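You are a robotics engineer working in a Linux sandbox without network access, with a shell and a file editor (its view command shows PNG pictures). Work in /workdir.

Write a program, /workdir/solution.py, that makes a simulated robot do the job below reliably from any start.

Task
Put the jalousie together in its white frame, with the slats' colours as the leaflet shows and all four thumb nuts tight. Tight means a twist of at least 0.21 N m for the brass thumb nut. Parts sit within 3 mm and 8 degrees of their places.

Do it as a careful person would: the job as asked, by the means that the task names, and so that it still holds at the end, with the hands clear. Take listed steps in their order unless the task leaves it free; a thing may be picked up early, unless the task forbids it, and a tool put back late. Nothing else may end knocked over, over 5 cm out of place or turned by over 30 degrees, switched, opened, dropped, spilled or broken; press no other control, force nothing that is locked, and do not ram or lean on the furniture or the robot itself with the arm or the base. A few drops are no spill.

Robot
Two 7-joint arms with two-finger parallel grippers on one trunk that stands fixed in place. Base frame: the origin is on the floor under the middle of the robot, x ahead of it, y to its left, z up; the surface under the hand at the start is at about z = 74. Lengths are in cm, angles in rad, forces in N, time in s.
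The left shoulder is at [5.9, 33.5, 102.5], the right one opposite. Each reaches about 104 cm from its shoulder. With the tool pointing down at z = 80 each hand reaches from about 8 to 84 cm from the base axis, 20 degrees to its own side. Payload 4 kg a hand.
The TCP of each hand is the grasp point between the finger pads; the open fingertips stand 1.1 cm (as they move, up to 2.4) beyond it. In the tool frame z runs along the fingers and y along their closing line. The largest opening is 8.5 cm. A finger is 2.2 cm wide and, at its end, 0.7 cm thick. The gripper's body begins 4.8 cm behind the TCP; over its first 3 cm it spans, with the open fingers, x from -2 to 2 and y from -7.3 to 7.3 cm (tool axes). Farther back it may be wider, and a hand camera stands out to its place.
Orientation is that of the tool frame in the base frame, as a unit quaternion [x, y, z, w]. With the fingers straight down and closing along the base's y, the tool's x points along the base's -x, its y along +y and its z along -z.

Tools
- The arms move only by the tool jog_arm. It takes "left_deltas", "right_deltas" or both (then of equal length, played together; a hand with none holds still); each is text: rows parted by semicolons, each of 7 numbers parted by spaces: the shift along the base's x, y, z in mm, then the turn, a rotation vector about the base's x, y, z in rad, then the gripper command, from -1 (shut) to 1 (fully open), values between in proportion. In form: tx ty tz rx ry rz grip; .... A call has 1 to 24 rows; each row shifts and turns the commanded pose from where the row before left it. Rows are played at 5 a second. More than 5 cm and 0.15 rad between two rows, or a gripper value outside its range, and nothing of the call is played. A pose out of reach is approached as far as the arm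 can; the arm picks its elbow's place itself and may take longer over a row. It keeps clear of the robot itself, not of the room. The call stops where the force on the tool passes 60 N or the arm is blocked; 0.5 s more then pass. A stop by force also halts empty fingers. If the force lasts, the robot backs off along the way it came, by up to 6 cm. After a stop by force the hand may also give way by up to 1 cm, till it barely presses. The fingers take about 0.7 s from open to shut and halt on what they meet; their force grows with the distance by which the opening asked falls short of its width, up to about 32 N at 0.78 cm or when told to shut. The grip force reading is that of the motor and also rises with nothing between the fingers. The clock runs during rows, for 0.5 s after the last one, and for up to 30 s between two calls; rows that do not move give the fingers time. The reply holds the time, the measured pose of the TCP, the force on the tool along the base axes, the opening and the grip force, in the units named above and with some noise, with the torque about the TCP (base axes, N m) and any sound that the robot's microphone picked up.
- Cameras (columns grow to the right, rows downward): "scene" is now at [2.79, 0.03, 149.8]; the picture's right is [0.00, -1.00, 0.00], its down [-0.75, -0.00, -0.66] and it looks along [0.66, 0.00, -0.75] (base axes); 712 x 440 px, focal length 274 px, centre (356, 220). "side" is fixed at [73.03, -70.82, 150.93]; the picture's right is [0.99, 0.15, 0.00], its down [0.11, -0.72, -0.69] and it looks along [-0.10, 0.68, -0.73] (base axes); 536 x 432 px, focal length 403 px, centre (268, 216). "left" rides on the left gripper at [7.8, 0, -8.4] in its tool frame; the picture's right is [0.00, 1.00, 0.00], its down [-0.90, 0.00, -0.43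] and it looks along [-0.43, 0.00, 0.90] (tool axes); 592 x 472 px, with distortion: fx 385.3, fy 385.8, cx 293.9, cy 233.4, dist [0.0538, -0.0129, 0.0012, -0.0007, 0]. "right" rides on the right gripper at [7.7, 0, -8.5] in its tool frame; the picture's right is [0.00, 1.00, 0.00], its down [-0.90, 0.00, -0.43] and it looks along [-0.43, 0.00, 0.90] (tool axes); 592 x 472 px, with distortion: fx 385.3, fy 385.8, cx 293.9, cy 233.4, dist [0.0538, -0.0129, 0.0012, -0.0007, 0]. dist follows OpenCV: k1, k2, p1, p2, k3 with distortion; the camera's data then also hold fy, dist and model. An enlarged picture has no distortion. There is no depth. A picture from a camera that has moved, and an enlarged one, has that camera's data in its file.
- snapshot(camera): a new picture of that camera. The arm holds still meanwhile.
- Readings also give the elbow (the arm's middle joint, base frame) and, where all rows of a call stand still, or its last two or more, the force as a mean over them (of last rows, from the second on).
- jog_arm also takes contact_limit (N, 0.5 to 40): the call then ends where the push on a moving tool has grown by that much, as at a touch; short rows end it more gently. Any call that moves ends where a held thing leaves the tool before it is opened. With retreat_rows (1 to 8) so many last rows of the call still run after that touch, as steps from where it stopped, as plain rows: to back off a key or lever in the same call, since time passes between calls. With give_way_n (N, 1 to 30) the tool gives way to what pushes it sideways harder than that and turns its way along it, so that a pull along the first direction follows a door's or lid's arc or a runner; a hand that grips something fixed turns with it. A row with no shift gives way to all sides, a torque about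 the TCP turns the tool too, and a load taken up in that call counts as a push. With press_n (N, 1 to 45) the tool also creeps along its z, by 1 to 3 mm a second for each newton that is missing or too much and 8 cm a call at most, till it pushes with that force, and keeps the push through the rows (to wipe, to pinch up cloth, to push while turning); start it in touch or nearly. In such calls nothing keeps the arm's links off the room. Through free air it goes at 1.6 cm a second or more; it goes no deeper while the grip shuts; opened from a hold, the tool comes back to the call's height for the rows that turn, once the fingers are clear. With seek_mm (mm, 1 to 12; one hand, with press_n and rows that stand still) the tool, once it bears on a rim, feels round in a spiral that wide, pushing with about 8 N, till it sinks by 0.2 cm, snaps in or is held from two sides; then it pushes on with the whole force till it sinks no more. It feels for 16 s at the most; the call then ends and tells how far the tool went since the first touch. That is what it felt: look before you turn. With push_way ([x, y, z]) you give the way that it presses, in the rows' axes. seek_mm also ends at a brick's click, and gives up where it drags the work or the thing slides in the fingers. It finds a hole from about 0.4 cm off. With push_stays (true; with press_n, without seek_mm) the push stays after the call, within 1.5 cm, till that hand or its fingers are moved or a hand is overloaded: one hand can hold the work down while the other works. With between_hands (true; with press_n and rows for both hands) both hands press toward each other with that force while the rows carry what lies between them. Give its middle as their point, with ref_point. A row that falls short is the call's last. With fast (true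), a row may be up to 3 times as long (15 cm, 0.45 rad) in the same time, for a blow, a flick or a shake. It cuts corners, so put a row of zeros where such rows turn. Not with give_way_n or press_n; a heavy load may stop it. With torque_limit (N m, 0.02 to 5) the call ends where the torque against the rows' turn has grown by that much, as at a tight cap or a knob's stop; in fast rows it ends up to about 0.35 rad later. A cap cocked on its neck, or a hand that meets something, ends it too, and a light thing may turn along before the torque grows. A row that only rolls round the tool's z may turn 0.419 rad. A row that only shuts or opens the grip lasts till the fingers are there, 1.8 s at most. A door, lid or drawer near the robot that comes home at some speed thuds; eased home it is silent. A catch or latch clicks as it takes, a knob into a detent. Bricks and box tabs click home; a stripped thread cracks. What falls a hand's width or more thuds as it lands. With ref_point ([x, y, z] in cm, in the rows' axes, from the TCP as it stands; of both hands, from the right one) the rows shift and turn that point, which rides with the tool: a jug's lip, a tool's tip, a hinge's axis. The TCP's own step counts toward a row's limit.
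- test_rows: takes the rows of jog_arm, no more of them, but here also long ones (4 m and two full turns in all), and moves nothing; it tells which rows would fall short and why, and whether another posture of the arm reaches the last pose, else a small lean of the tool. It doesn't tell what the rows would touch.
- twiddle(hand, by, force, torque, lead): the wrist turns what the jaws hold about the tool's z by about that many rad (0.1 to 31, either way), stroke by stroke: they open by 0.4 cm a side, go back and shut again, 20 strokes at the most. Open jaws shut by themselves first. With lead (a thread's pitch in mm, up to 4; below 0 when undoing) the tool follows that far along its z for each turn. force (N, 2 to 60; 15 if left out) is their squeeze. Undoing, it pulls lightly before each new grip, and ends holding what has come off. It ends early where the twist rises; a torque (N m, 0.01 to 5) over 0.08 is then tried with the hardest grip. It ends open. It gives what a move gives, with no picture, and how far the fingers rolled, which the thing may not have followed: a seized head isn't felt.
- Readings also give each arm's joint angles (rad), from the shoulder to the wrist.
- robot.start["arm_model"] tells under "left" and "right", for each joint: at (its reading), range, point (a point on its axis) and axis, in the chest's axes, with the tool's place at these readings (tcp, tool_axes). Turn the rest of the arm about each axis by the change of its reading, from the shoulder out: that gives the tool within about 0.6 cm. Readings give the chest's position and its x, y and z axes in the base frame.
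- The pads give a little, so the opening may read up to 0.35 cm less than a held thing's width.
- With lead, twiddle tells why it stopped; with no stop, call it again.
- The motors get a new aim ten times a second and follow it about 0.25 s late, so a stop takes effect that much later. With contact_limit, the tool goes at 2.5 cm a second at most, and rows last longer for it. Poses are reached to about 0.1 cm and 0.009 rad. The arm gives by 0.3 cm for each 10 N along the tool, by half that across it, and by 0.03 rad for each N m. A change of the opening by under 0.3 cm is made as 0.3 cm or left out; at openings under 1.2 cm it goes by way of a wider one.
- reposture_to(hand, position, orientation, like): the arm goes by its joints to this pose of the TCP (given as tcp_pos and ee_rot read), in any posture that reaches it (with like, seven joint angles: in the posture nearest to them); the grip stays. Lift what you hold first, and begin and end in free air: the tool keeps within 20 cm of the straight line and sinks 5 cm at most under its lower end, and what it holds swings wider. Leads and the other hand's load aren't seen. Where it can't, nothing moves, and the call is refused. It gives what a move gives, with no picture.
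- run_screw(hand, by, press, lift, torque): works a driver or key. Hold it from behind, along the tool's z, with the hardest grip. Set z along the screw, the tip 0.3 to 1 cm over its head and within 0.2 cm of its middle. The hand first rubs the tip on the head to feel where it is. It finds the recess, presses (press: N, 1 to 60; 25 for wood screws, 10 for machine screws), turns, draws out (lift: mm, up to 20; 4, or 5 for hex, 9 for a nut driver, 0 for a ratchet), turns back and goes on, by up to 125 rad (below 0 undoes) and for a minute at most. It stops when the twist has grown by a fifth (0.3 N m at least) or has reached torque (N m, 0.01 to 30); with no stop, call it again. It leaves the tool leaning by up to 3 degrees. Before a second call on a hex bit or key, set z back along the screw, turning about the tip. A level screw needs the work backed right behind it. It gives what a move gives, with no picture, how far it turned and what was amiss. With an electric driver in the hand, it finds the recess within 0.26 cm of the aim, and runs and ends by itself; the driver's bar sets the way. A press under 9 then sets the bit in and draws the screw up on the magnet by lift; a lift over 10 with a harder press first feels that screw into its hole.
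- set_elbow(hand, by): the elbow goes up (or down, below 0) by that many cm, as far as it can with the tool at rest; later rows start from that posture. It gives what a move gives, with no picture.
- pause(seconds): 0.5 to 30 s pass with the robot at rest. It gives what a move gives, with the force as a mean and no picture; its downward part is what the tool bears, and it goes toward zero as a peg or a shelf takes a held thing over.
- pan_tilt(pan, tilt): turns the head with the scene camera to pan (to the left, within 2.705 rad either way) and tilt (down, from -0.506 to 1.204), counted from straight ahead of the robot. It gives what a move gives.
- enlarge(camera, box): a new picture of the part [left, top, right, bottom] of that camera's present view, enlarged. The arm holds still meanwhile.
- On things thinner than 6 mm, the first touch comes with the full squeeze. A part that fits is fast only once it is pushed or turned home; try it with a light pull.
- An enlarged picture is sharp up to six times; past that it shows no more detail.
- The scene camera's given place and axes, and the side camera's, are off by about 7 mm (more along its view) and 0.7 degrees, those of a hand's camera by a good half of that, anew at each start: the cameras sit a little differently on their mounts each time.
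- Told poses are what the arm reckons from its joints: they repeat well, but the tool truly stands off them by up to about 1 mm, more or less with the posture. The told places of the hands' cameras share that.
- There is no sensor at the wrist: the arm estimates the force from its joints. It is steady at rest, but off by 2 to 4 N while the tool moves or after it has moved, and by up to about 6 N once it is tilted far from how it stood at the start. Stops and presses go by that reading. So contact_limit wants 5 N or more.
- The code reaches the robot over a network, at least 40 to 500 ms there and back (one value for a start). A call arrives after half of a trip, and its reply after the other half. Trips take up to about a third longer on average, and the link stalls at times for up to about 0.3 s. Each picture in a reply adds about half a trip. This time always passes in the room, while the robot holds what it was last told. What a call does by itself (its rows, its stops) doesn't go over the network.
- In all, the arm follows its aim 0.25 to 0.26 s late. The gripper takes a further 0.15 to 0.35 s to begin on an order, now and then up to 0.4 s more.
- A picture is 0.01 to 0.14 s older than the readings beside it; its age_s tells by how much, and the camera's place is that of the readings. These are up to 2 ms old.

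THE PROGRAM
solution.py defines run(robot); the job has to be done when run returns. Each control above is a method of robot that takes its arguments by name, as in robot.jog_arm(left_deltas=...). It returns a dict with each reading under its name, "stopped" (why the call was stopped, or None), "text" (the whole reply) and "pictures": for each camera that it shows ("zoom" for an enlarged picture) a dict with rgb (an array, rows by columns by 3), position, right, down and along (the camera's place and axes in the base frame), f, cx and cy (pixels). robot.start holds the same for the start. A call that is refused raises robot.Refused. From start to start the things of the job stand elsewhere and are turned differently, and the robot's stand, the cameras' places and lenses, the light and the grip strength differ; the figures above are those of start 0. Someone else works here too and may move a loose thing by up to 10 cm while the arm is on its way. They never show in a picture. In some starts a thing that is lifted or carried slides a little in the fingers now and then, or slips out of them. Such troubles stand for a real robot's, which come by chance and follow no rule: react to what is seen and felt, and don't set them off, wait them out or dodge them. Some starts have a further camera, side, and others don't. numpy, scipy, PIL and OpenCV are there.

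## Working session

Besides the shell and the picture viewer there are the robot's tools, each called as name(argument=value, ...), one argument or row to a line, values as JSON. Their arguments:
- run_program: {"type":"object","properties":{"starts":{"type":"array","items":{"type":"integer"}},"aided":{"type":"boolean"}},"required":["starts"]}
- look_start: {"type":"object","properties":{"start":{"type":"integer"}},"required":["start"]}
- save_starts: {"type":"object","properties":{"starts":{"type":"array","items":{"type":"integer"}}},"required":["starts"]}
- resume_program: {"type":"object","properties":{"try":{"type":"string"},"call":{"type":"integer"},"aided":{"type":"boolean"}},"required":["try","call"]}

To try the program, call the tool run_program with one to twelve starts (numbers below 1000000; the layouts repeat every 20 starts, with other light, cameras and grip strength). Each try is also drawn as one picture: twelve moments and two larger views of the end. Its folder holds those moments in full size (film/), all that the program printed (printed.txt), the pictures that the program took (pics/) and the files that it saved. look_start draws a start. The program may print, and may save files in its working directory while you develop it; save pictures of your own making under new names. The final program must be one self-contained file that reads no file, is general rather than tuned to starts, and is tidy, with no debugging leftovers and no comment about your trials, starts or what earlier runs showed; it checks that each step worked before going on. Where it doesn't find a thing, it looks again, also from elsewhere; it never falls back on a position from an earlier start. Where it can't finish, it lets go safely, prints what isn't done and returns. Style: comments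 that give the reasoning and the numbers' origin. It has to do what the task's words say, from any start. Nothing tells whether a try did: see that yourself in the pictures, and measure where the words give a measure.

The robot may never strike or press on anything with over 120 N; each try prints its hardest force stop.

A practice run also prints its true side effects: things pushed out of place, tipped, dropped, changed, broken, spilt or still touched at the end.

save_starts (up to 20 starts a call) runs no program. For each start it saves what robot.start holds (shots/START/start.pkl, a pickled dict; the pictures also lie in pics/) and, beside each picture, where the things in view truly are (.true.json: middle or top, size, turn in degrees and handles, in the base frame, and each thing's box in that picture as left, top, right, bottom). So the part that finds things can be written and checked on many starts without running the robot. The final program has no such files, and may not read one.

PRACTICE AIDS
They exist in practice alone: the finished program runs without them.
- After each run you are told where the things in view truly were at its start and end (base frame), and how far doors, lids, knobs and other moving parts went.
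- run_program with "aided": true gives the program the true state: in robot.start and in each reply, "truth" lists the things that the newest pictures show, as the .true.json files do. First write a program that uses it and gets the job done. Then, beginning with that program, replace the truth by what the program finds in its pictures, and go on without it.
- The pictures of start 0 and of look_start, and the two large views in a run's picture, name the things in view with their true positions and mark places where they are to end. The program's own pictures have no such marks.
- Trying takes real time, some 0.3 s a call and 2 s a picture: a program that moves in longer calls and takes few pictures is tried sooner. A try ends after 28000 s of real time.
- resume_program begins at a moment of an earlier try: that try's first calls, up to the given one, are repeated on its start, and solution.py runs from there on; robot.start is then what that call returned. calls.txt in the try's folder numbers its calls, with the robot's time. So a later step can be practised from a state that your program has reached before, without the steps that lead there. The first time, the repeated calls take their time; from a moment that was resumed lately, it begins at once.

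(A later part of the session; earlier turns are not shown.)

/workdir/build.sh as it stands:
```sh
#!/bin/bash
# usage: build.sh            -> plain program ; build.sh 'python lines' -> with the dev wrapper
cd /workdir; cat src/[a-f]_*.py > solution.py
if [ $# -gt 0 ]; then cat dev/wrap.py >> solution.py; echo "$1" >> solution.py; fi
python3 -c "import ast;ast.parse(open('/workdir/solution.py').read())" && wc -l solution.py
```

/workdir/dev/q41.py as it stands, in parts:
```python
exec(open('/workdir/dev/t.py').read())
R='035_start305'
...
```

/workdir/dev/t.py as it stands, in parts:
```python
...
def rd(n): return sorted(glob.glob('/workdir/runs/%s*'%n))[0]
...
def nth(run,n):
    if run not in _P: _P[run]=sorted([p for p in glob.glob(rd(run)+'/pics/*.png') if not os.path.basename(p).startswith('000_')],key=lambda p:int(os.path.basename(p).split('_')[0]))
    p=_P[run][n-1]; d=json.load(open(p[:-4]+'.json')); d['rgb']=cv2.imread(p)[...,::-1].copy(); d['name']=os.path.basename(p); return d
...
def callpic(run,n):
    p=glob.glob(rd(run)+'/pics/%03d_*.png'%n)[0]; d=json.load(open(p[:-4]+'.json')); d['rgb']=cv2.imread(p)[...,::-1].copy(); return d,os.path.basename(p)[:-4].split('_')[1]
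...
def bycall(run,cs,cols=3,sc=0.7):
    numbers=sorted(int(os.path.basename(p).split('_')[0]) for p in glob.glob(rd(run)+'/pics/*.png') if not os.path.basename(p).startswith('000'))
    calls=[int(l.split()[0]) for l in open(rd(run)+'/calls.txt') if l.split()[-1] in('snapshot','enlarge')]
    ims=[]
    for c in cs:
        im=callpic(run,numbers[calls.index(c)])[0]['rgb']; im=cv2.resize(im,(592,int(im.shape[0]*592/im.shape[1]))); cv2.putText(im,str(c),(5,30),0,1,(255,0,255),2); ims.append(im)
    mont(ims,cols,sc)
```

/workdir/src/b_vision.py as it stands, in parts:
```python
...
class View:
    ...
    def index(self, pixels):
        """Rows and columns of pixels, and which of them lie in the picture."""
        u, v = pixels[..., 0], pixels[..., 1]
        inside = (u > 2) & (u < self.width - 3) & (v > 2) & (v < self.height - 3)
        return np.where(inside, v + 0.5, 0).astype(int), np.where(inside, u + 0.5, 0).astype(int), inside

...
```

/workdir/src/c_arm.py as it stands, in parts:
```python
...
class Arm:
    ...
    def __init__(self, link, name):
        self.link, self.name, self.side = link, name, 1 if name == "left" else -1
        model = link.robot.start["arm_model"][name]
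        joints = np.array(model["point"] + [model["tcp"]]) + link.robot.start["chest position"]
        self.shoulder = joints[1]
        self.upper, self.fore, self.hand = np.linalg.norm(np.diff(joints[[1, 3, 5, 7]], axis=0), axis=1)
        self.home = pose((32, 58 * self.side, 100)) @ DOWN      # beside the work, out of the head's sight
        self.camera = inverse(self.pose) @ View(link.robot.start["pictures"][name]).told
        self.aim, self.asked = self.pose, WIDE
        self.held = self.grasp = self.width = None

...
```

resume_program(
  try="035_start333",
  call=525,
  aided=true,
)

```text
start 333: the program ran to its end; ended at 996 s after 23 calls; force stops 0; side effects: wjalousie nut2 is still touched; picture: runs/041_start333/film.png
truly, at the start (base frame, cm): jalousie slat middle [65.5, 32.6, 76.8], turned -90.0 degrees; jalousie slat middle [65.5, 21.8, 76.8], turned -90.0 degrees; jalousie slat middle [65.5, 29.9, 76.8], turned -90.0 degrees; jalousie slat middle [65.5, 19.1, 76.8], turned -90.0 degrees; jalousie slat middle [65.5, 27.2, 76.8], turned -90.0 degrees; jalousie slat middle [65.5, 16.4, 76.8], turned -90.0 degrees; jalousie slat middle [65.5, 24.5, 76.8], turned -90.0 degrees; jalousie slat middle [65.5, 13.7, 76.8], turned -90.0 degrees; cover batten middle [62.2, -27.0, 76.3], turned 0.0 degrees; cover batten middle [62.2, -32.8, 76.3], turned 0.0 degrees; brass thumb nut middle [70.0, -47.7, 74.9], turned 164.0 degrees; brass thumb nut middle [48.1, -41.9, 74.9], turned 115.0 degrees; brass thumb nut middle [50.5, -20.1, 74.9], turned 45.0 degrees; brass thumb nut middle [74.2, -41.4, 74.9], turned -29.0 degrees; jalousie frame middle [64.0, -5.5, 77.3], turned -90.0 degrees; sorbet maker leaflet middle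 [87.1, -26.7, 87.3], turned 90.0 degrees
truly, at the end (base frame, cm): jalousie slat middle [64.0, 4.0, 76.3], turned 90.0 degrees; jalousie slat middle [64.2, 1.3, 76.3], turned 90.0 degrees; jalousie slat middle [64.1, -1.4, 76.3], turned 90.0 degrees; jalousie slat middle [64.1, -4.1, 76.3], turned 90.0 degrees; jalousie slat middle [64.1, -6.8, 76.3], turned 90.0 degrees; jalousie slat middle [64.2, -9.5, 76.3], turned -90.0 degrees; jalousie slat middle [64.1, -12.2, 76.3], turned 90.0 degrees; jalousie slat middle [64.1, -14.9, 76.3], turned -90.0 degrees; cover batten middle [71.5, -5.3, 78.8], turned 90.0 degrees; cover batten middle [56.8, -5.4, 78.8], turned 90.0 degrees; brass thumb nut middle [70.0, -47.7, 74.9], turned 164.0 degrees; brass thumb nut middle [48.3, -41.8, 74.9], turned 115.0 degrees; brass thumb nut middle [47.1, -14.0, 74.9], turned 41.0 degrees; brass thumb nut middle [74.2, -41.4, 74.9], turned -29.0 degrees; peg cap middle [53.0, -52.7, 75.8], turned -90.0 degrees; peg cap middle [53.0, -57.7, 75.8], turned -90.0 degrees
ZeroDivisionError: division by zero
NOT DONE t 995.3 pics 7
```

```bash
cd /workdir; grep -v "detect nut None" runs/041_start333/log.txt | cut -c1-300 | tail -32 | head -22; cat runs/041_start333/calls.txt | tail -14
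```

```text
 969.5   detect nut [ 48.07 -41.73  74.84][ -0.    0.  -34.4] (12, [5, 6], [0.91, 0.97]) 3.3s TRUE [48.1, -41.9, 74.9] yaw 115.0 tilt 0 err [-0.03  0.17 -0.06]
 969.5   plan nut [ 48.1 -41.7  74.8] 0.1s left cost 5.7 w 2.5 grip [-0.8  -0.46  1.95][ -0. -30.  30.] skew 0 goal [71.29  7.12 80.84][-0.  -0.  15.1]
 969.5 travel right [ 32. -58. 100.][180.   0.   0.] 0.006181258089921604
 976.4 at [ 31.98 -57.93 100.03][180.   -0.2   0. ] [-0.99  0.18 -0.26  1.81  0.05  1.14  0.71]
 978.1 travel left [ 46.15 -37.74  82.86][180.  -30.  -64.4] 0.3609724451778034
 985.1 at [ 46.04 -37.72  82.96][-179.8  -30.   -64.6] [ 0.92  1.1  -0.33  0.9   0.38  0.65 -0.11]
 985.1   detect nut [ 48.21 -41.68  74.83][  0.   -0.  -94.3] (15, [7], [0.95, 1.0]) 0.4s TRUE [48.1, -41.9, 74.9] yaw 115.0 tilt 0 err [ 0.11  0.22 -0.07]
 993.3   feel left short 0.01 err [-0.02 -0.    0.01 -0.    0.12 -0.34] F [0.2 0.1 0.2] q [ 0.9  1.3 -0.3  0.7  0.4  0.7 -0.1] 
 995.3   held left gap 2.53 36.8 TRUE [48.3, -41.8, 74.9] yaw 115.0 tilt 0 err [-0.06  0.13 -0.07]
 995.3 Traceback (most recent call last):
  File "solution.py", line 2122, in run
    if not J.attempt(name,act): ok=False; print('FAILED',name)
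           ~~~~~~~~~^^^^^^^^^^
  File "solution.py", line 2145, in attempt
    try: a()
         ~^^
  File "solution.py", line 2120, in act
    try: action()
         ~~~~~~^^
  File "solution.py", line 1890, in fit_nut
    plan = self.fetch(nut, strokes(stud @ shift(z=0.9 - NUT_START), range(0, 360, 15)), WRENCH_GRIPS, self.arms)
  File "solution.py", line 1613, in fetch
535 969.8 s snapshot
536 973.8 s test_rows
537 976.4 s jog_arm
538 978.1 s reposture_to
539 978.5 s test_rows
540 984.1 s jog_arm
541 985.1 s jog_arm
542 985.5 s snapshot
543 987.4 s jog_arm
544 988.6 s jog_arm
545 989.9 s jog_arm
546 991.1 s jog_arm
547 993.3 s jog_arm
548 995.3 s jog_arm
```

```bash
cd /workdir; ./build.sh; awk 'length>120' solution.py; python dev/names.py | grep -v "unused local"; cp solution.py /tmp/final_v3.py
```

```text
2013 solution.py
self attrs undefined {'MAP_FROM', 'HOME', 'CELL'}
```

run_program(
  starts=[408,411,415,417],
  aided=false,
)

```text
start 408: the program ran to its end; ended at 2842 s after 1282 calls; force stops 0; side effects: none; picture: runs/042_start408/film.png
truly, at the start (base frame, cm): jalousie slat middle [60.5, 42.6, 76.8], turned -90.0 degrees; jalousie slat middle [60.5, 31.8, 76.8], turned -90.0 degrees; jalousie slat middle [60.5, 39.9, 76.8], turned -90.0 degrees; jalousie slat middle [60.5, 29.1, 76.8], turned -90.0 degrees; jalousie slat middle [60.5, 37.2, 76.8], turned -90.0 degrees; jalousie slat middle [60.5, 26.4, 76.8], turned -90.0 degrees; jalousie slat middle [60.5, 34.5, 76.8], turned -90.0 degrees; jalousie slat middle [60.5, 23.7, 76.8], turned -90.0 degrees; cover batten middle [57.2, -17.0, 76.3], turned 0.0 degrees; cover batten middle [57.2, -22.8, 76.3], turned 0.0 degrees; brass thumb nut middle [45.9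, 1.5, 74.9], turned 158.0 degrees; brass thumb nut middle [42.8, -9.1, 74.9], turned 6.0 degrees; brass thumb nut middle [60.9, -31.8, 75.7], turned 66.0 degrees; brass thumb nut middle [66.0, -30.3, 75.7], turned -61.0 degrees; jalousie frame middle [59.0, 4.5, 77.3], turned -90.0 degrees; jalousie leaflet middle [81.9, 25.7, 87.3], turned -90.0 degrees
truly, at the end (base frame, cm): jalousie slat middle [59.0, 13.8, 76.3], turned 90.0 degrees; jalousie slat middle [59.0, 11.1, 76.3], turned 90.0 degrees; jalousie slat middle [59.0, 8.4, 76.3], turned 90.0 degrees; jalousie slat middle [59.0, 5.7, 76.3], turned 90.0 degrees; jalousie slat middle [59.0, 3.0, 76.3], turned 90.0 degrees; jalousie slat middle [58.9, 0.3, 76.3], turned -90.0 degrees; jalousie slat middle [59.0, -2.4, 76.3], turned 90.0 degrees; jalousie slat middle [59.0, -5.1, 76.3], turned 90.0 degrees; cover batten middle [66.5, 4.5, 78.8], turned -90.0 degrees; cover batten middle [51.7, 4.4, 78.8], turned 90.0 degrees; brass thumb nut middle [51.7, 16.9, 80.2], turned -171.0 degrees; brass thumb nut middle [66.5, 16.8, 80.2], turned 38.0 degrees; brass thumb nut middle [51.6, -7.9, 80.2], turned 126.0 degrees; brass thumb nut middle [66.4, -8.0, 80.2], turned -89.0 degrees; trigger stick middle [48.0, -57.3, 80.7], turned -90.0 degrees; lever rest middle [48.0, -52.2, 78.3], turned -90.0 degrees
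slat 3: a slat slipped out of the right hand
the near batten: a batten slipped out of the right hand
the far right nut: the nut turns without getting tight
The jalousie is together.

start 411: the program ran to its end; ended at 2597 s after 1241 calls; force stops 0; side effects: none; picture: runs/042_start411/film.png
truly, at the start (base frame, cm): jalousie slat middle [75.5, 32.6, 76.8], turned -90.0 degrees; jalousie slat middle [75.5, 21.8, 76.8], turned -90.0 degrees; jalousie slat middle [75.5, 29.9, 76.8], turned -90.0 degrees; jalousie slat middle [75.5, 19.1, 76.8], turned -90.0 degrees; jalousie slat middle [75.5, 27.2, 76.8], turned -90.0 degrees; jalousie slat middle [75.5, 16.4, 76.8], turned -90.0 degrees; jalousie slat middle [75.5, 24.5, 76.8], turned -90.0 degrees; jalousie slat middle [75.5, 13.7, 76.8], turned -90.0 degrees; cover batten middle [72.2, -27.0, 76.3], turned 0.0 degrees; cover batten middle [72.2, -32.8, 76.3], turned 0.0 degrees; brass thumb nut middle [62.5, -48.3, 74.9], turned 32.0 degrees; brass thumb nut middle [74.8, -46.7, 74.9], turned -170.0 degrees; brass thumb nut middle [59.0, -42.9, 74.9], turned -135.0 degrees; brass thumb nut middle [82.1, -42.6, 75.7], turned -67.0 degrees; jalousie frame middle [74.0, -5.5, 77.3], turned -90.0 degrees
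truly, at the end (base frame, cm): jalousie slat middle [74.0, 3.8, 76.3], turned 90.0 degrees; jalousie slat middle [73.9, 1.1, 76.3], turned 90.0 degrees; jalousie slat middle [73.8, -1.6, 76.3], turned 90.0 degrees; jalousie slat middle [73.9, -4.3, 76.3], turned 90.0 degrees; jalousie slat middle [73.9, -7.0, 76.3], turned 90.0 degrees; jalousie slat middle [73.9, -9.7, 76.3], turned 90.0 degrees; jalousie slat middle [73.9, -12.4, 76.3], turned 90.0 degrees; jalousie slat middle [73.9, -15.1, 76.3], turned 90.0 degrees; cover batten middle [81.3, -5.6, 78.8], turned 90.0 degrees; cover batten middle [66.6, -5.6, 78.8], turned 90.0 degrees; brass thumb nut middle [66.5, -18.0, 80.2], turned 104.0 degrees; brass thumb nut middle [81.3, -18.0, 80.2], turned -167.0 degrees; brass thumb nut middle [81.3, 6.8, 80.2], turned 140.0 degrees; brass thumb nut middle [66.5, 6.8, 80.2], turned -28.0 degrees; trigger stick middle [63.0, -67.3, 80.7], turned -90.0 degrees; lever rest middle [63.0, -62.2, 78.3], turned -90.0 degrees
the near left nut: the fingers met something beside the nut
the near left nut: the fingers met something beside the nut
the near right nut: the fingers met something beside the nut
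the near right nut: the fingers met something beside the nut
the near right nut: the fingers met something beside the nut
the near right nut: the fingers met something beside the nut
the near right nut: the fingers met something beside the nut
The jalousie is together.

start 415: the program ran to its end; ended at 1880 s after 893 calls; force stops 0; side effects: none; picture: runs/042_start415/film.png
truly, at the start (base frame, cm): jalousie slat middle [70.5, 32.6, 76.8], turned -90.0 degrees; jalousie slat middle [70.5, 21.8, 76.8], turned -90.0 degrees; jalousie slat middle [70.5, 29.9, 76.8], turned -90.0 degrees; jalousie slat middle [70.5, 19.1, 76.8], turned -90.0 degrees; jalousie slat middle [70.5, 27.2, 76.8], turned -90.0 degrees; jalousie slat middle [70.5, 16.4, 76.8], turned -90.0 degrees; jalousie slat middle [70.5, 24.5, 76.8], turned -90.0 degrees; jalousie slat middle [70.5, 13.7, 76.8], turned -90.0 degrees; cover batten middle [67.2, -27.0, 76.3], turned 0.0 degrees; cover batten middle [67.2, -32.8, 76.3], turned 0.0 degrees; brass thumb nut middle [52.8, -48.4, 74.9], turned -157.0 degrees; brass thumb nut middle [73.0, -37.3, 75.7], turned -88.0 degrees; brass thumb nut middle [53.7, -20.2, 74.9], turned -57.0 degrees; brass thumb nut middle [65.6, -40.1, 75.7], turned 110.0 degrees; jalousie frame middle [69.0, -5.5, 77.3], turned -90.0 degrees
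truly, at the end (base frame, cm): jalousie slat middle [69.1, 3.8, 76.3], turned 90.0 degrees; jalousie slat middle [69.1, 1.1, 76.3], turned 90.0 degrees; jalousie slat middle [69.1, -1.6, 76.3], turned 90.0 degrees; jalousie slat middle [69.1, -4.3, 76.3], turned 90.0 degrees; jalousie slat middle [69.1, -7.0, 76.3], turned 90.0 degrees; jalousie slat middle [69.1, -9.7, 76.3], turned -90.0 degrees; jalousie slat middle [69.1, -12.4, 76.3], turned 90.0 degrees; jalousie slat middle [69.1, -15.1, 76.3], turned -90.0 degrees; cover batten middle [76.5, -5.6, 78.8], turned 90.0 degrees; cover batten middle [61.8, -5.6, 78.8], turned 90.0 degrees; brass thumb nut middle [61.7, -18.0, 80.2], turned -72.0 degrees; brass thumb nut middle [76.5, -18.0, 80.2], turned -98.0 degrees; brass thumb nut middle [76.5, 6.8, 80.2], turned -7.0 degrees; brass thumb nut middle [61.7, 6.8, 80.2], turned -175.0 degrees; trigger stick middle [58.0, -67.3, 80.7], turned -90.0 degrees; lever rest middle [58.0, -62.2, 78.3], turned -90.0 degrees
The jalousie is together.

start 417: the program ran to its end; ended at 2429 s after 1227 calls; force stops 0; side effects: none; picture: runs/042_start417/film.png
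truly, at the start (base frame, cm): jalousie slat middle [70.5, 37.6, 76.8], turned -90.0 degrees; jalousie slat middle [70.5, 26.8, 76.8], turned -90.0 degrees; jalousie slat middle [70.5, 34.9, 76.8], turned -90.0 degrees; jalousie slat middle [70.5, 24.1, 76.8], turned -90.0 degrees; jalousie slat middle [70.5, 32.2, 76.8], turned -90.0 degrees; jalousie slat middle [70.5, 21.4, 76.8], turned -90.0 degrees; jalousie slat middle [70.5, 29.5, 76.8], turned -90.0 degrees; jalousie slat middle [70.5, 18.7, 76.8], turned -90.0 degrees; cover batten middle [67.2, -22.0, 76.3], turned 0.0 degrees; cover batten middle [67.2, -27.8, 76.3], turned 0.0 degrees; brass thumb nut middle [65.7, -42.7, 74.9], turned -118.0 degrees; brass thumb nut middle [53.8, -10.8, 74.9], turned -143.0 degrees; brass thumb nut middle [72.4, -43.2, 74.9], turned -88.0 degrees; brass thumb nut middle [66.6, -34.5, 75.7], turned -44.0 degrees; jalousie frame middle [69.0, -0.5, 77.3], turned -90.0 degrees; peg cap middle [58.0, -47.7, 75.8], turned -90.0 degrees
truly, at the end (base frame, cm): jalousie slat middle [69.1, 8.9, 76.3], turned 90.0 degrees; jalousie slat middle [69.1, 6.2, 76.3], turned 90.0 degrees; jalousie slat middle [69.0, 3.5, 76.3], turned 90.0 degrees; jalousie slat middle [69.1, 0.8, 76.3], turned 90.0 degrees; jalousie slat middle [69.1, -1.9, 76.3], turned 90.0 degrees; jalousie slat middle [69.0, -4.6, 76.3], turned 90.0 degrees; jalousie slat middle [69.0, -7.3, 76.3], turned 90.0 degrees; jalousie slat middle [69.0, -10.0, 76.3], turned 90.0 degrees; cover batten middle [76.4, -0.5, 78.8], turned 90.0 degrees; cover batten middle [61.7, -0.6, 78.8], turned 90.0 degrees; brass thumb nut middle [61.7, 11.9, 80.2], turned -9.0 degrees; brass thumb nut middle [76.5, 11.8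, 80.2], turned -129.0 degrees; brass thumb nut middle [61.5, -12.9, 80.2], turned 5.0 degrees; brass thumb nut middle [76.3, -13.0, 80.2], turned 20.0 degrees; trigger stick middle [58.0, -62.3, 80.7], turned -90.0 degrees; lever rest middle [58.0, -57.2, 78.3], turned -90.0 degrees
slat 5: a slat slipped out of the left hand
the far right nut: the nut turns without getting tight
while making room: the right arm stopped short (None)
The jalousie is together.
```

```bash
cd /workdir; export OMP_NUM_THREADS=1 OPENBLAS_NUM_THREADS=1; awk '$1>=640 && $1<=1080{printf "%s:%s:%s ", $1,int($2),substr($4,1,2)}' runs/042_start417/calls.txt | sed 's/:jo / /g'
```

```text
640:1211 641:1212 642:1213 643:1213 644:1214 645:1215 646:1216 647:1217 648:1217 649:1221 650:1223 651:1224 652:1225 653:1226 654:1227 655:1233 656:1234 657:1235 658:1236 659:1236 660:1237 661:1238 662:1243 663:1244 664:1244 665:1245 666:1246 667:1247 668:1248 669:1249 670:1250 671:1250 672:1251 673:1252 674:1253 675:1254 676:1254 677:1255 678:1259 679:1260 680:1266 681:1267 682:1268 683:1268 684:1269 685:1271 686:1272 687:1277 688:1277 689:1278 690:1279 691:1280 692:1280 693:1281 694:1282 695:1283 696:1284 697:1285 698:1285 699:1292 700:1299 701:1302 702:1303 703:1304 704:1304 705:1305 706:1306 707:1307 708:1308 709:1308 710:1313 711:1315 712:1315 713:1316 714:1317 715:1318 716:1319 717:1319 718:1320 719:1321 720:1322 721:1323 722:1323 723:1325 724:1326 725:1333 726:1333 727:1338 728:1339 729:1340 730:1341 731:1341 732:1342 733:1343 734:1344 735:1345 736:1345 737:1350 738:1352 739:1353 740:1353 741:1354 742:1355 743:1356 744:1357 745:1357 746:1359 747:1360 748:1360 749:1361 750:1368 751:1375 752:1378 753:1384 754:1385 755:1386 756:1387 757:1388 758:1392 759:1393 760:1394 761:1395 762:1396 763:1397 764:1397 765:1398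 766:1399 767:1400 768:1401 769:1401 770:1402 771:1404 772:1405 773:1411 774:1416 775:1417 776:1418 777:1418 778:1419 779:1420 780:1421 781:1422 782:1422 783:1423 784:1428 785:1429 786:1429 787:1430 788:1431 789:1432 790:1433 791:1433 792:1434 793:1435 794:1436 795:1437 796:1437 797:1444 798:1445 799:1449 800:1450 801:1451 802:1452 803:1452 804:1453 805:1454 806:1455 807:1456 808:1456 809:1461 810:1462 811:1463 812:1464 813:1464 814:1465 815:1466 816:1467 817:1468 818:1469 819:1469 820:1470 821:1471 822:1478 823:1485 824:1489 825:1491 826:1491 827:1498 828:1499 829:1499 830:1500 831:1501 832:1505 833:1506 834:1507 835:1508 836:1509 837:1510 838:1511 839:1511 840:1512 841:1513 842:1514 843:1515 844:1515 845:1516 846:1523 847:1528 848:1529 849:1529 850:1530 851:1531 852:1532 853:1533 854:1533 855:1534 856:1535 857:1536 858:1537 859:1537 860:1544 861:1549 862:1550 863:1551 864:1551 865:1552 866:1553 867:1554 868:1554 869:1555 870:1557 871:1561 872:1562 873:1564 874:1564 875:1565 876:1566 877:1567 878:1568 879:1568 880:1569 881:1570 882:1571 883:1572 884:1572 885:1580 886:1582 887:1583 888:1590 889:1592 890:1598 891:1604 892:1612 893:1614 894:1616 895:1617 896:1624 897:1625 898:1626 899:1626 900:1631 901:1631 902:1632 903:1633 904:1634 905:1635 906:1636 907:1637 908:1637 909:1638 910:1639 911:1640 912:1641 913:1641 914:1642 915:1650 916:1653 917:1658 918:1659 919:1660 920:1661 921:1662 922:1663 923:1663 924:1667 925:1669 926:1670 927:1670 928:1671 929:1672 930:1673 931:1674 932:1674 933:1675 934:1676 935:1677 936:1678 937:1678 938:1686 939:1689 940:1691 941:1692 942:1698 943:1699 944:1700 945:1700 946:1701 947:1702 948:1704 949:1705 950:1709 951:1710 952:1712 953:1713 954:1720 955:1726 956:1727 957:1727 958:1728 959:1733 960:1734 961:1734 962:1735 963:1736 964:1737 965:1738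 966:1738 967:1739 968:1740 969:1741 970:1742 971:1742 972:1749 973:1751 974:1752 975:1754 976:1754:te 977:1758 978:1760 979:1760:en 980:1760:en 981:1774:te 982:1778 983:1778:sn 984:1778:te 985:1780 986:1780:sn 987:1784:te 988:1787 989:1787:sn 990:1789 991:1790 992:1791 993:1792 994:1794 995:1795 996:1802 997:1807 998:1814 999:1817 1000:1823 1001:1824 1002:1825 1003:1832 1004:1833 1005:1834 1006:1835 1007:1839 1008:1840 1009:1841 1010:1843 1011:1844 1012:1845 1013:1846 1014:1847 1015:1848 1016:1849 1017:1850 1018:1851 1019:1854 1020:1854:sn 1021:1854:te 1022:1858 1023:1859:re 1024:1860:en 1025:1860:en 1026:1860:en 1027:1868:te 1028:1871 1029:1871:sn 1030:1872:te 1031:1874 1032:1874:sn 1033:1878:te 1034:1881 1035:1881:sn 1036:1883 1037:1884 1038:1885 1039:1886 1040:1888 1041:1889 1042:1891 1043:1894:te 1044:1900 1045:1900:sn 1046:1902 1047:1903 1048:1904 1049:1906 1050:1912 1051:1918 1052:1925 1053:1928 1054:1934 1055:1935 1056:1936 1057:1942 1058:1950 1059:1952 1060:1958 1061:1964 1062:1965 1063:1966 1064:1974 1065:1977 1066:1983 1067:1989 1068:1996 1069:1999 1070:2000 1071:2001 1072:2008 1073:2013 1074:2020 1075:2024 1076:2030 1077:2032 1078:2032 1079:2039 1080:2046 
```

```bash
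cd /workdir; export OMP_NUM_THREADS=1 OPENBLAS_NUM_THREADS=1; awk '$1>=480 && $1<=645{printf "%s:%s:%s ", $1,int($2),substr($4,1,2)}' runs/042_start417/calls.txt | sed 's/:jo / /g'; echo; echo;  awk '$1>=560 && $1<=800{printf "%s:%s:%s ", $1,int($2),substr($4,1,2)}' runs/042_start408/calls.txt | sed 's/:jo / /g'; for r in 042_start408 042_start411 042_start415 042_start417 035_start322 035_start333 035_start303 035_start305; do echo; echo $r; awk '{if($4=="jog_arm"){n++}else{if(n>25)printf "%d-%d(%d) ",$1-n,$1-1,n; n=0}}' runs/$r/calls.txt; done
```

```text
480:772 481:772:sn 482:774 483:775 484:776 485:777 486:779 487:780 488:781 489:783:te 490:787 491:787:sn 492:787:en 493:789 494:790 495:791 496:794 497:795 498:796 499:797 500:797:sn 501:798:en 502:799:te 503:802 504:803:re 505:804:en 506:804:en 507:815:te 508:819 509:819:sn 510:819:te 511:822 512:822:sn 513:826:te 514:829 515:831:re 516:831:te 517:835 518:836:sn 519:837 520:838 521:839 522:840 523:842 524:843 525:845 526:845:te 527:850 528:850:sn 529:852 530:853 531:854 532:856 533:862 534:868 535:875 536:878 537:884 538:885 539:886 540:892 541:899 542:902 543:908 544:914 545:915 546:916 547:924 548:927 549:933 550:939 551:946 552:949 553:950 554:951 555:958 556:963 557:970 558:973 559:979 560:980 561:981 562:988 563:996 564:999 565:1005 566:1010 567:1012 568:1012 569:1021 570:1024 571:1030 572:1036 573:1043 574:1046 575:1047 576:1048 577:1054 578:1060 579:1067 580:1070 581:1076 582:1078 583:1078 584:1085 585:1086 586:1087 587:1088 588:1092 589:1094 590:1095 591:1097 592:1098 593:1099 594:1100 595:1101 596:1102 597:1103 598:1106 599:1106:sn 600:1106:te 601:1110 602:1112:re 603:1112:en 604:1113:en 605:1113:en 606:1125:te 607:1128 608:1128:sn 609:1128:te 610:1131 611:1131:sn 612:1135:te 613:1138 614:1138:sn 615:1140 616:1141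 617:1142 618:1143 619:1145 620:1147 621:1148 622:1148:te 623:1152 624:1152:sn 625:1154 626:1155 627:1156 628:1159 629:1176 630:1178 631:1179 632:1179:sn 633:1186 634:1192 635:1199 636:1202 637:1208 638:1209 639:1210 640:1211 641:1212 642:1213 643:1213 644:1214 645:1215 

560:861:en 561:862:en 562:875:en 563:881:en 564:882:te 565:885 566:885:sn 567:885:te 568:888 569:888:sn 570:898:te 571:900 572:900:sn 573:902 574:903 575:904 576:905 577:907 578:908 579:910 580:912:te 581:916 582:916:sn 583:916:en 584:918 585:919 586:919 587:922 588:924 589:925 590:926 591:926:sn 592:926:en 593:927:te 594:931 595:932:re 596:932:en 597:932:en 598:946:en 599:951:te 600:954 601:954:sn 602:954:te 603:957 604:957:sn 605:961:te 606:965 607:967:re 608:967:te 609:971 610:971:sn 611:973 612:974 613:975 614:976 615:978 616:979 617:980 618:981:te 619:986 620:986:sn 621:988 622:989 623:990 624:992 625:996 626:997 627:997:sn 628:1001 629:1008 630:1009 631:1015 632:1017 633:1019 634:1021 635:1021 636:1029 637:1030 638:1036 639:1042 640:1044 641:1051 642:1052 643:1054 644:1054 645:1065 646:1071 647:1074 648:1085 649:1086 650:1092 651:1098 652:1099 653:1100 654:1103 655:1114 656:1115 657:1120 658:1122 659:1125 660:1126 661:1127 662:1142 663:1144 664:1149 665:1156 666:1159 667:1170 668:1171 669:1173 670:1173 671:1184 672:1186 673:1188 674:1200 675:1201 676:1207 677:1209 678:1210 679:1211 680:1214 681:1225 682:1226 683:1232 684:1233 685:1236 686:1237 687:1237 688:1245 689:1246 690:1247 691:1248 692:1249 693:1249 694:1250 695:1251 696:1252 697:1253 698:1254 699:1255 700:1257 701:1258 702:1270 703:1271 704:1272 705:1272 706:1273 707:1274 708:1275 709:1275 710:1276 711:1277 712:1278 713:1279 714:1281 715:1283 716:1283:sn 717:1283:te 718:1287 719:1291:re 720:1291:en 721:1291:en 722:1291:en 723:1299:en 724:1301:te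 725:1304 726:1304:sn 727:1304:te 728:1307 729:1307:sn 730:1312:te 731:1318 732:1319 733:1319:sn 734:1321 735:1322 736:1323 737:1324 738:1326 739:1327 740:1329 741:1329:te 742:1332 743:1332:sn 744:1334 745:1335 746:1335 747:1337 748:1343 749:1349 750:1360 751:1367 752:1377 753:1378 754:1379 755:1394 756:1405 757:1412 758:1417 759:1427 760:1428 761:1429 762:1441 763:1447 764:1457 765:1463 766:1474 767:1481 768:1482 769:1483 770:1493 771:1503 772:1510 773:1517 774:1522 775:1524 776:1524 777:1530 778:1537 779:1539 780:1550 781:1560 782:1562 783:1563 784:1575 785:1582 786:1587 787:1597 788:1605 789:1607 790:1609 791:1610 792:1620 793:1630 794:1642 795:1644 796:1651 797:1652 798:1653 799:1664 800:1665 
042_start408
628-715(88) 744-956(213) 974-1031(58) 1062-1154(93) 1188-1277(90) 
042_start411
539-645(107) 679-797(119) 868-938(71) 1141-1236(96) 
042_start415
477-546(70) 580-645(66) 679-768(90) 795-888(94) 
042_start417
529-598(70) 633-975(343) 990-1019(30) 1046-1116(71) 1143-1222(80) 
035_start322
524-633(110) 690-755(66) 789-855(67) 899-1071(173) 
035_start333
727-809(83) 878-959(82) 1007-1103(97) 1145-1215(71) 
035_start303
478-561(84) 595-688(94) 716-811(96) 845-923(79) 
035_start305
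574-644(71) 671-741(71) 768-848(81) 875-968(94) 
```

```bash
cd /workdir; export OMP_NUM_THREADS=1 OPENBLAS_NUM_THREADS=1; python - <<'EOF'
exec(open('/workdir/dev/t.py').read())
R='042_start411'
calls=[int(l.split()[0]) for l in open(rd(R)+'/calls.txt') if l.split()[-1] in('snapshot',) and 798<int(l.split()[0])<1145]
numbers=sorted(int(os.path.basename(p).split('_')[0]) for p in glob.glob(rd(R)+'/pics/*.png') if not os.path.basename(p).startswith('000'))
allc=[int(l.split()[0]) for l in open(rd(R)+'/calls.txt') if l.split()[-1] in('snapshot','enlarge')]
cs=[c for c in calls if callpic(R,numbers[allc.index(c)])[1]!='scene']
L=[l.split() for l in open(rd(R)+'/calls.txt')]
cs=[c for c in cs if L[c][3]=='jog_arm' and L[c+1][3]=='jog_arm']
for c in cs: d,cam=callpic(R,numbers[allc.index(c)]); print(c,cam,d['position'],d['along'])
bycall(R,cs[:12],4,0.62)
print(' '.join('%s:%s'%(l[0],l[3][:2]) for l in L[798:1145]).replace(':jo',''))
EOF
grep -n "TRAY" -B2 -A6 src/a_geom.py | sed -n 1,60p
```

```text
813 right [63.71, -47.83, 94.08] [-0.0827, -0.049, -0.9953]
835 right [63.77, -47.94, 94.15] [-0.0835, -0.0487, -0.9953]
857 right [83.31, -42.93, 94.96] [-0.0918, 0.0105, -0.9958]
867 right [68.49, 9.96, 95.93] [-0.0459, -0.0815, -0.9956]
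954 right [69.28, -52.13, 92.23] [-0.3791, 0.2046, -0.9025]
989 right [69.29, -52.18, 92.27] [-0.3729, 0.2007, -0.9059]
1024 right [69.34, -51.97, 92.2] [-0.3825, 0.1951, -0.9031]
1059 right [69.4, -52.04, 92.29] [-0.3776, 0.2, -0.9041]
1094 right [69.33, -52.15, 92.32] [-0.3789, 0.2035, -0.9028]
1130 right [65.35, -50.46, 92.28] [-0.3709, 0.216, -0.9032]
1140 right [68.53, -10.71, 93.7] [-0.1122, -0.4179, -0.9015]
799:te 800 801:re 802:en 803:en 804:en 805:te 806 807:sn 808:te 809 810:sn 811:te 812 813:sn 814 815 816 817 818 819 820:te 821 822:re 823:en 824:sn 825:en 826:en 827:te 828 829:sn 830:te 831 832:sn 833:te 834 835:sn 836 837 838 839 840 841 842:te 843 844:re 845:en 846:sn 847:en 848:en 849:te 850 851:sn 852:te 853 854:sn 855:te 856 857:sn 858 859 860 861 862 863 864 865:te 866 867:sn 868 869 870 871 872 873 874 875 876 877 878 879 880 881 882 883 884 885 886 887 888 889 890 891 892 893 894 895 896 897 898 899 900 901 902 903 904 905 906 907 908 909 910 911 912 913 914 915 916 917 918 919 920 921 922 923 924 925 926 927 928 929 930 931 932 933 934 935 936 937 938 939:sn 940:te 941 942:re 943:en 944:en 945:en 946:te 947 948:sn 949:te 950 951:sn 952:te 953 954:sn 955 956 957 958 959 960 961:te 962 963:re 964:en 965:sn 966:en 967:en 968:te 969 970:sn 971:te 972 973:sn 974 975:te 976 977 978 979 980 981:te 982 983:sn 984:te 985 986:sn 987:te 988 989:sn 990 991 992 993 994 995 996:te 997 998:re 999:en 1000:sn 1001:en 1002:en 1003:te 1004 1005:sn 1006:te 1007 1008:sn 1009 1010:te 1011 1012 1013 1014 1015 1016:te 1017 1018:sn 1019:te 1020 1021:sn 1022:te 1023 1024:sn 1025 1026 1027 1028 1029 1030 1031:te 1032 1033:re 1034:en 1035:sn 1036:en 1037:en 1038:te 1039 1040:sn 1041:te 1042 1043:sn 1044 1045:te 1046 1047 1048 1049 1050 1051:te 1052 1053:sn 1054:te 1055 1056:sn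 1057:te 1058 1059:sn 1060 1061 1062 1063 1064 1065 1066:te 1067 1068:re 1069:en 1070:sn 1071:en 1072:en 1073:te 1074 1075:sn 1076:te 1077 1078:sn 1079 1080:te 1081 1082 1083 1084 1085 1086:te 1087 1088:sn 1089:te 1090 1091:sn 1092:te 1093 1094:sn 1095 1096 1097 1098 1099 1100 1101:te 1102 1103:re 1104:en 1105:sn 1106:en 1107:en 1108:te 1109 1110:sn 1111:te 1112 1113:sn 1114 1115:te 1116 1117 1118 1119 1120 1121 1122:te 1123 1124:sn 1125:te 1126 1127:sn 1128:te 1129 1130:sn 1131 1132 1133 1134 1135 1136 1137 1138:te 1139 1140:sn 1141 1142 1143 1144 1145
260-RACK = Shape([box((-7.5, 7.5), (-11, 11), (0, 0.8))]
261-             + [box((s * 4.0, s * 5.5), (-10.9, 10.9), (0.8, 2.0)) for s in SIGNS], gap=9, drawn=False)
262:TRAY = Shape([box((-9.9, 9.9), (-13.5, 5.4), (0, 0.8))]
263-             + [box((s * 6.5, s * 7.5), (-5.1, 5.1), (0.8, 1.8)) for s in SIGNS], gap=9, drawn=False)
264:IN_RACK, ON_TRAY = 2.8, 2.3     # height of a waiting slat's and batten's middle over the table
```

View /workdir/view/a.png

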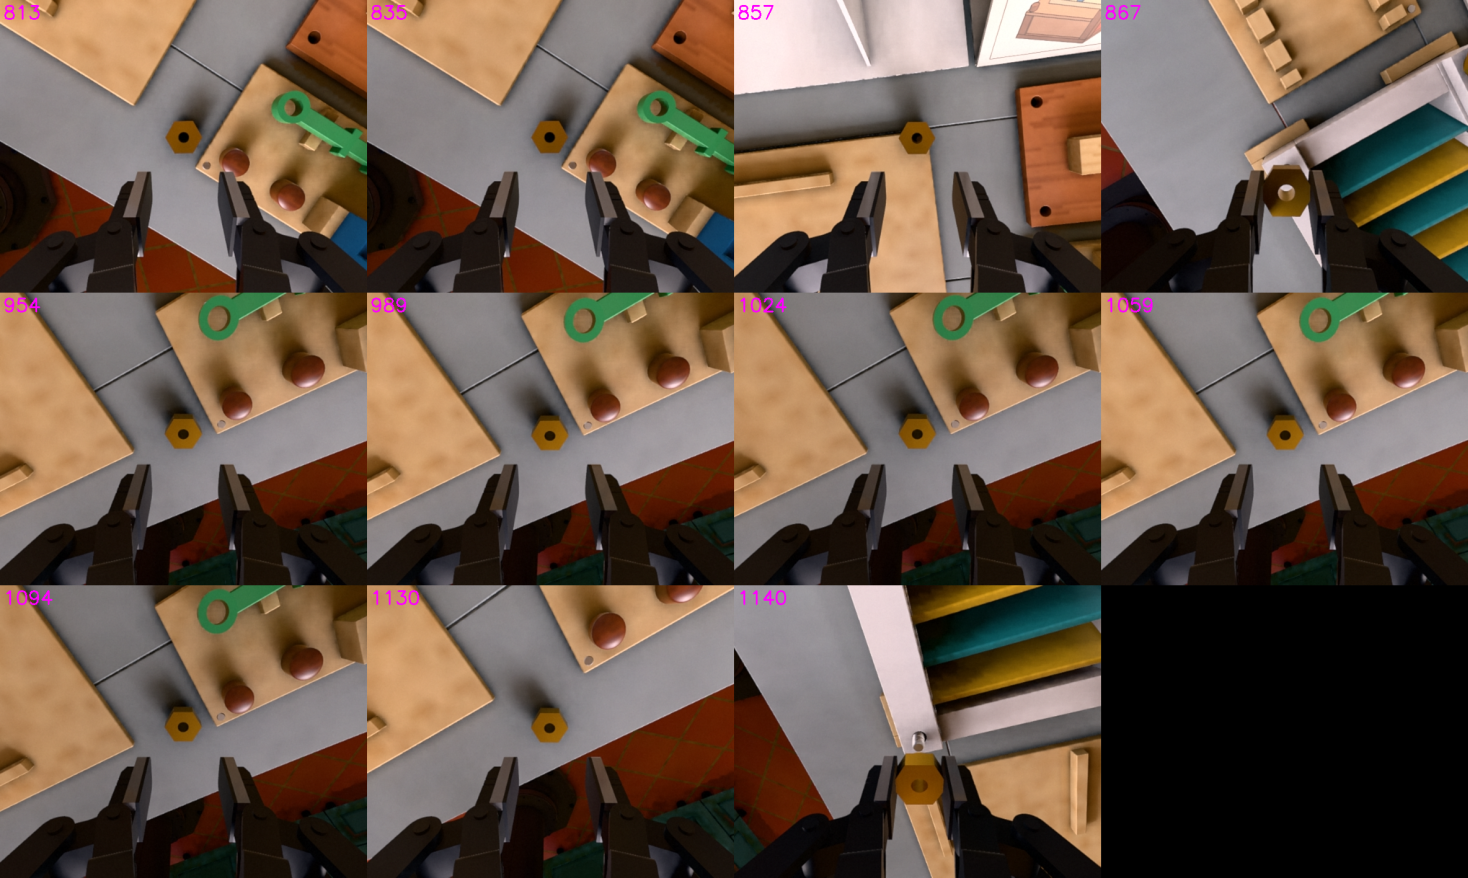

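```bash
cd /workdir && cmp solution.py /tmp/final_v3.py && wc -l solution.py src/*.py && ls
```

```text
  2013 solution.py
   264 src/a_geom.py
   281 src/b_vision.py
   313 src/c_arm.py
   171 src/d_bench.py
   371 src/e_find.py
   613 src/f_job.py
  4026 total
build.sh
dev
lg.sh
log.txt
mont.py
pics
runs
sh.py
shots
sl.sh
solution.py
src
start0
tools_dump.py
view
```

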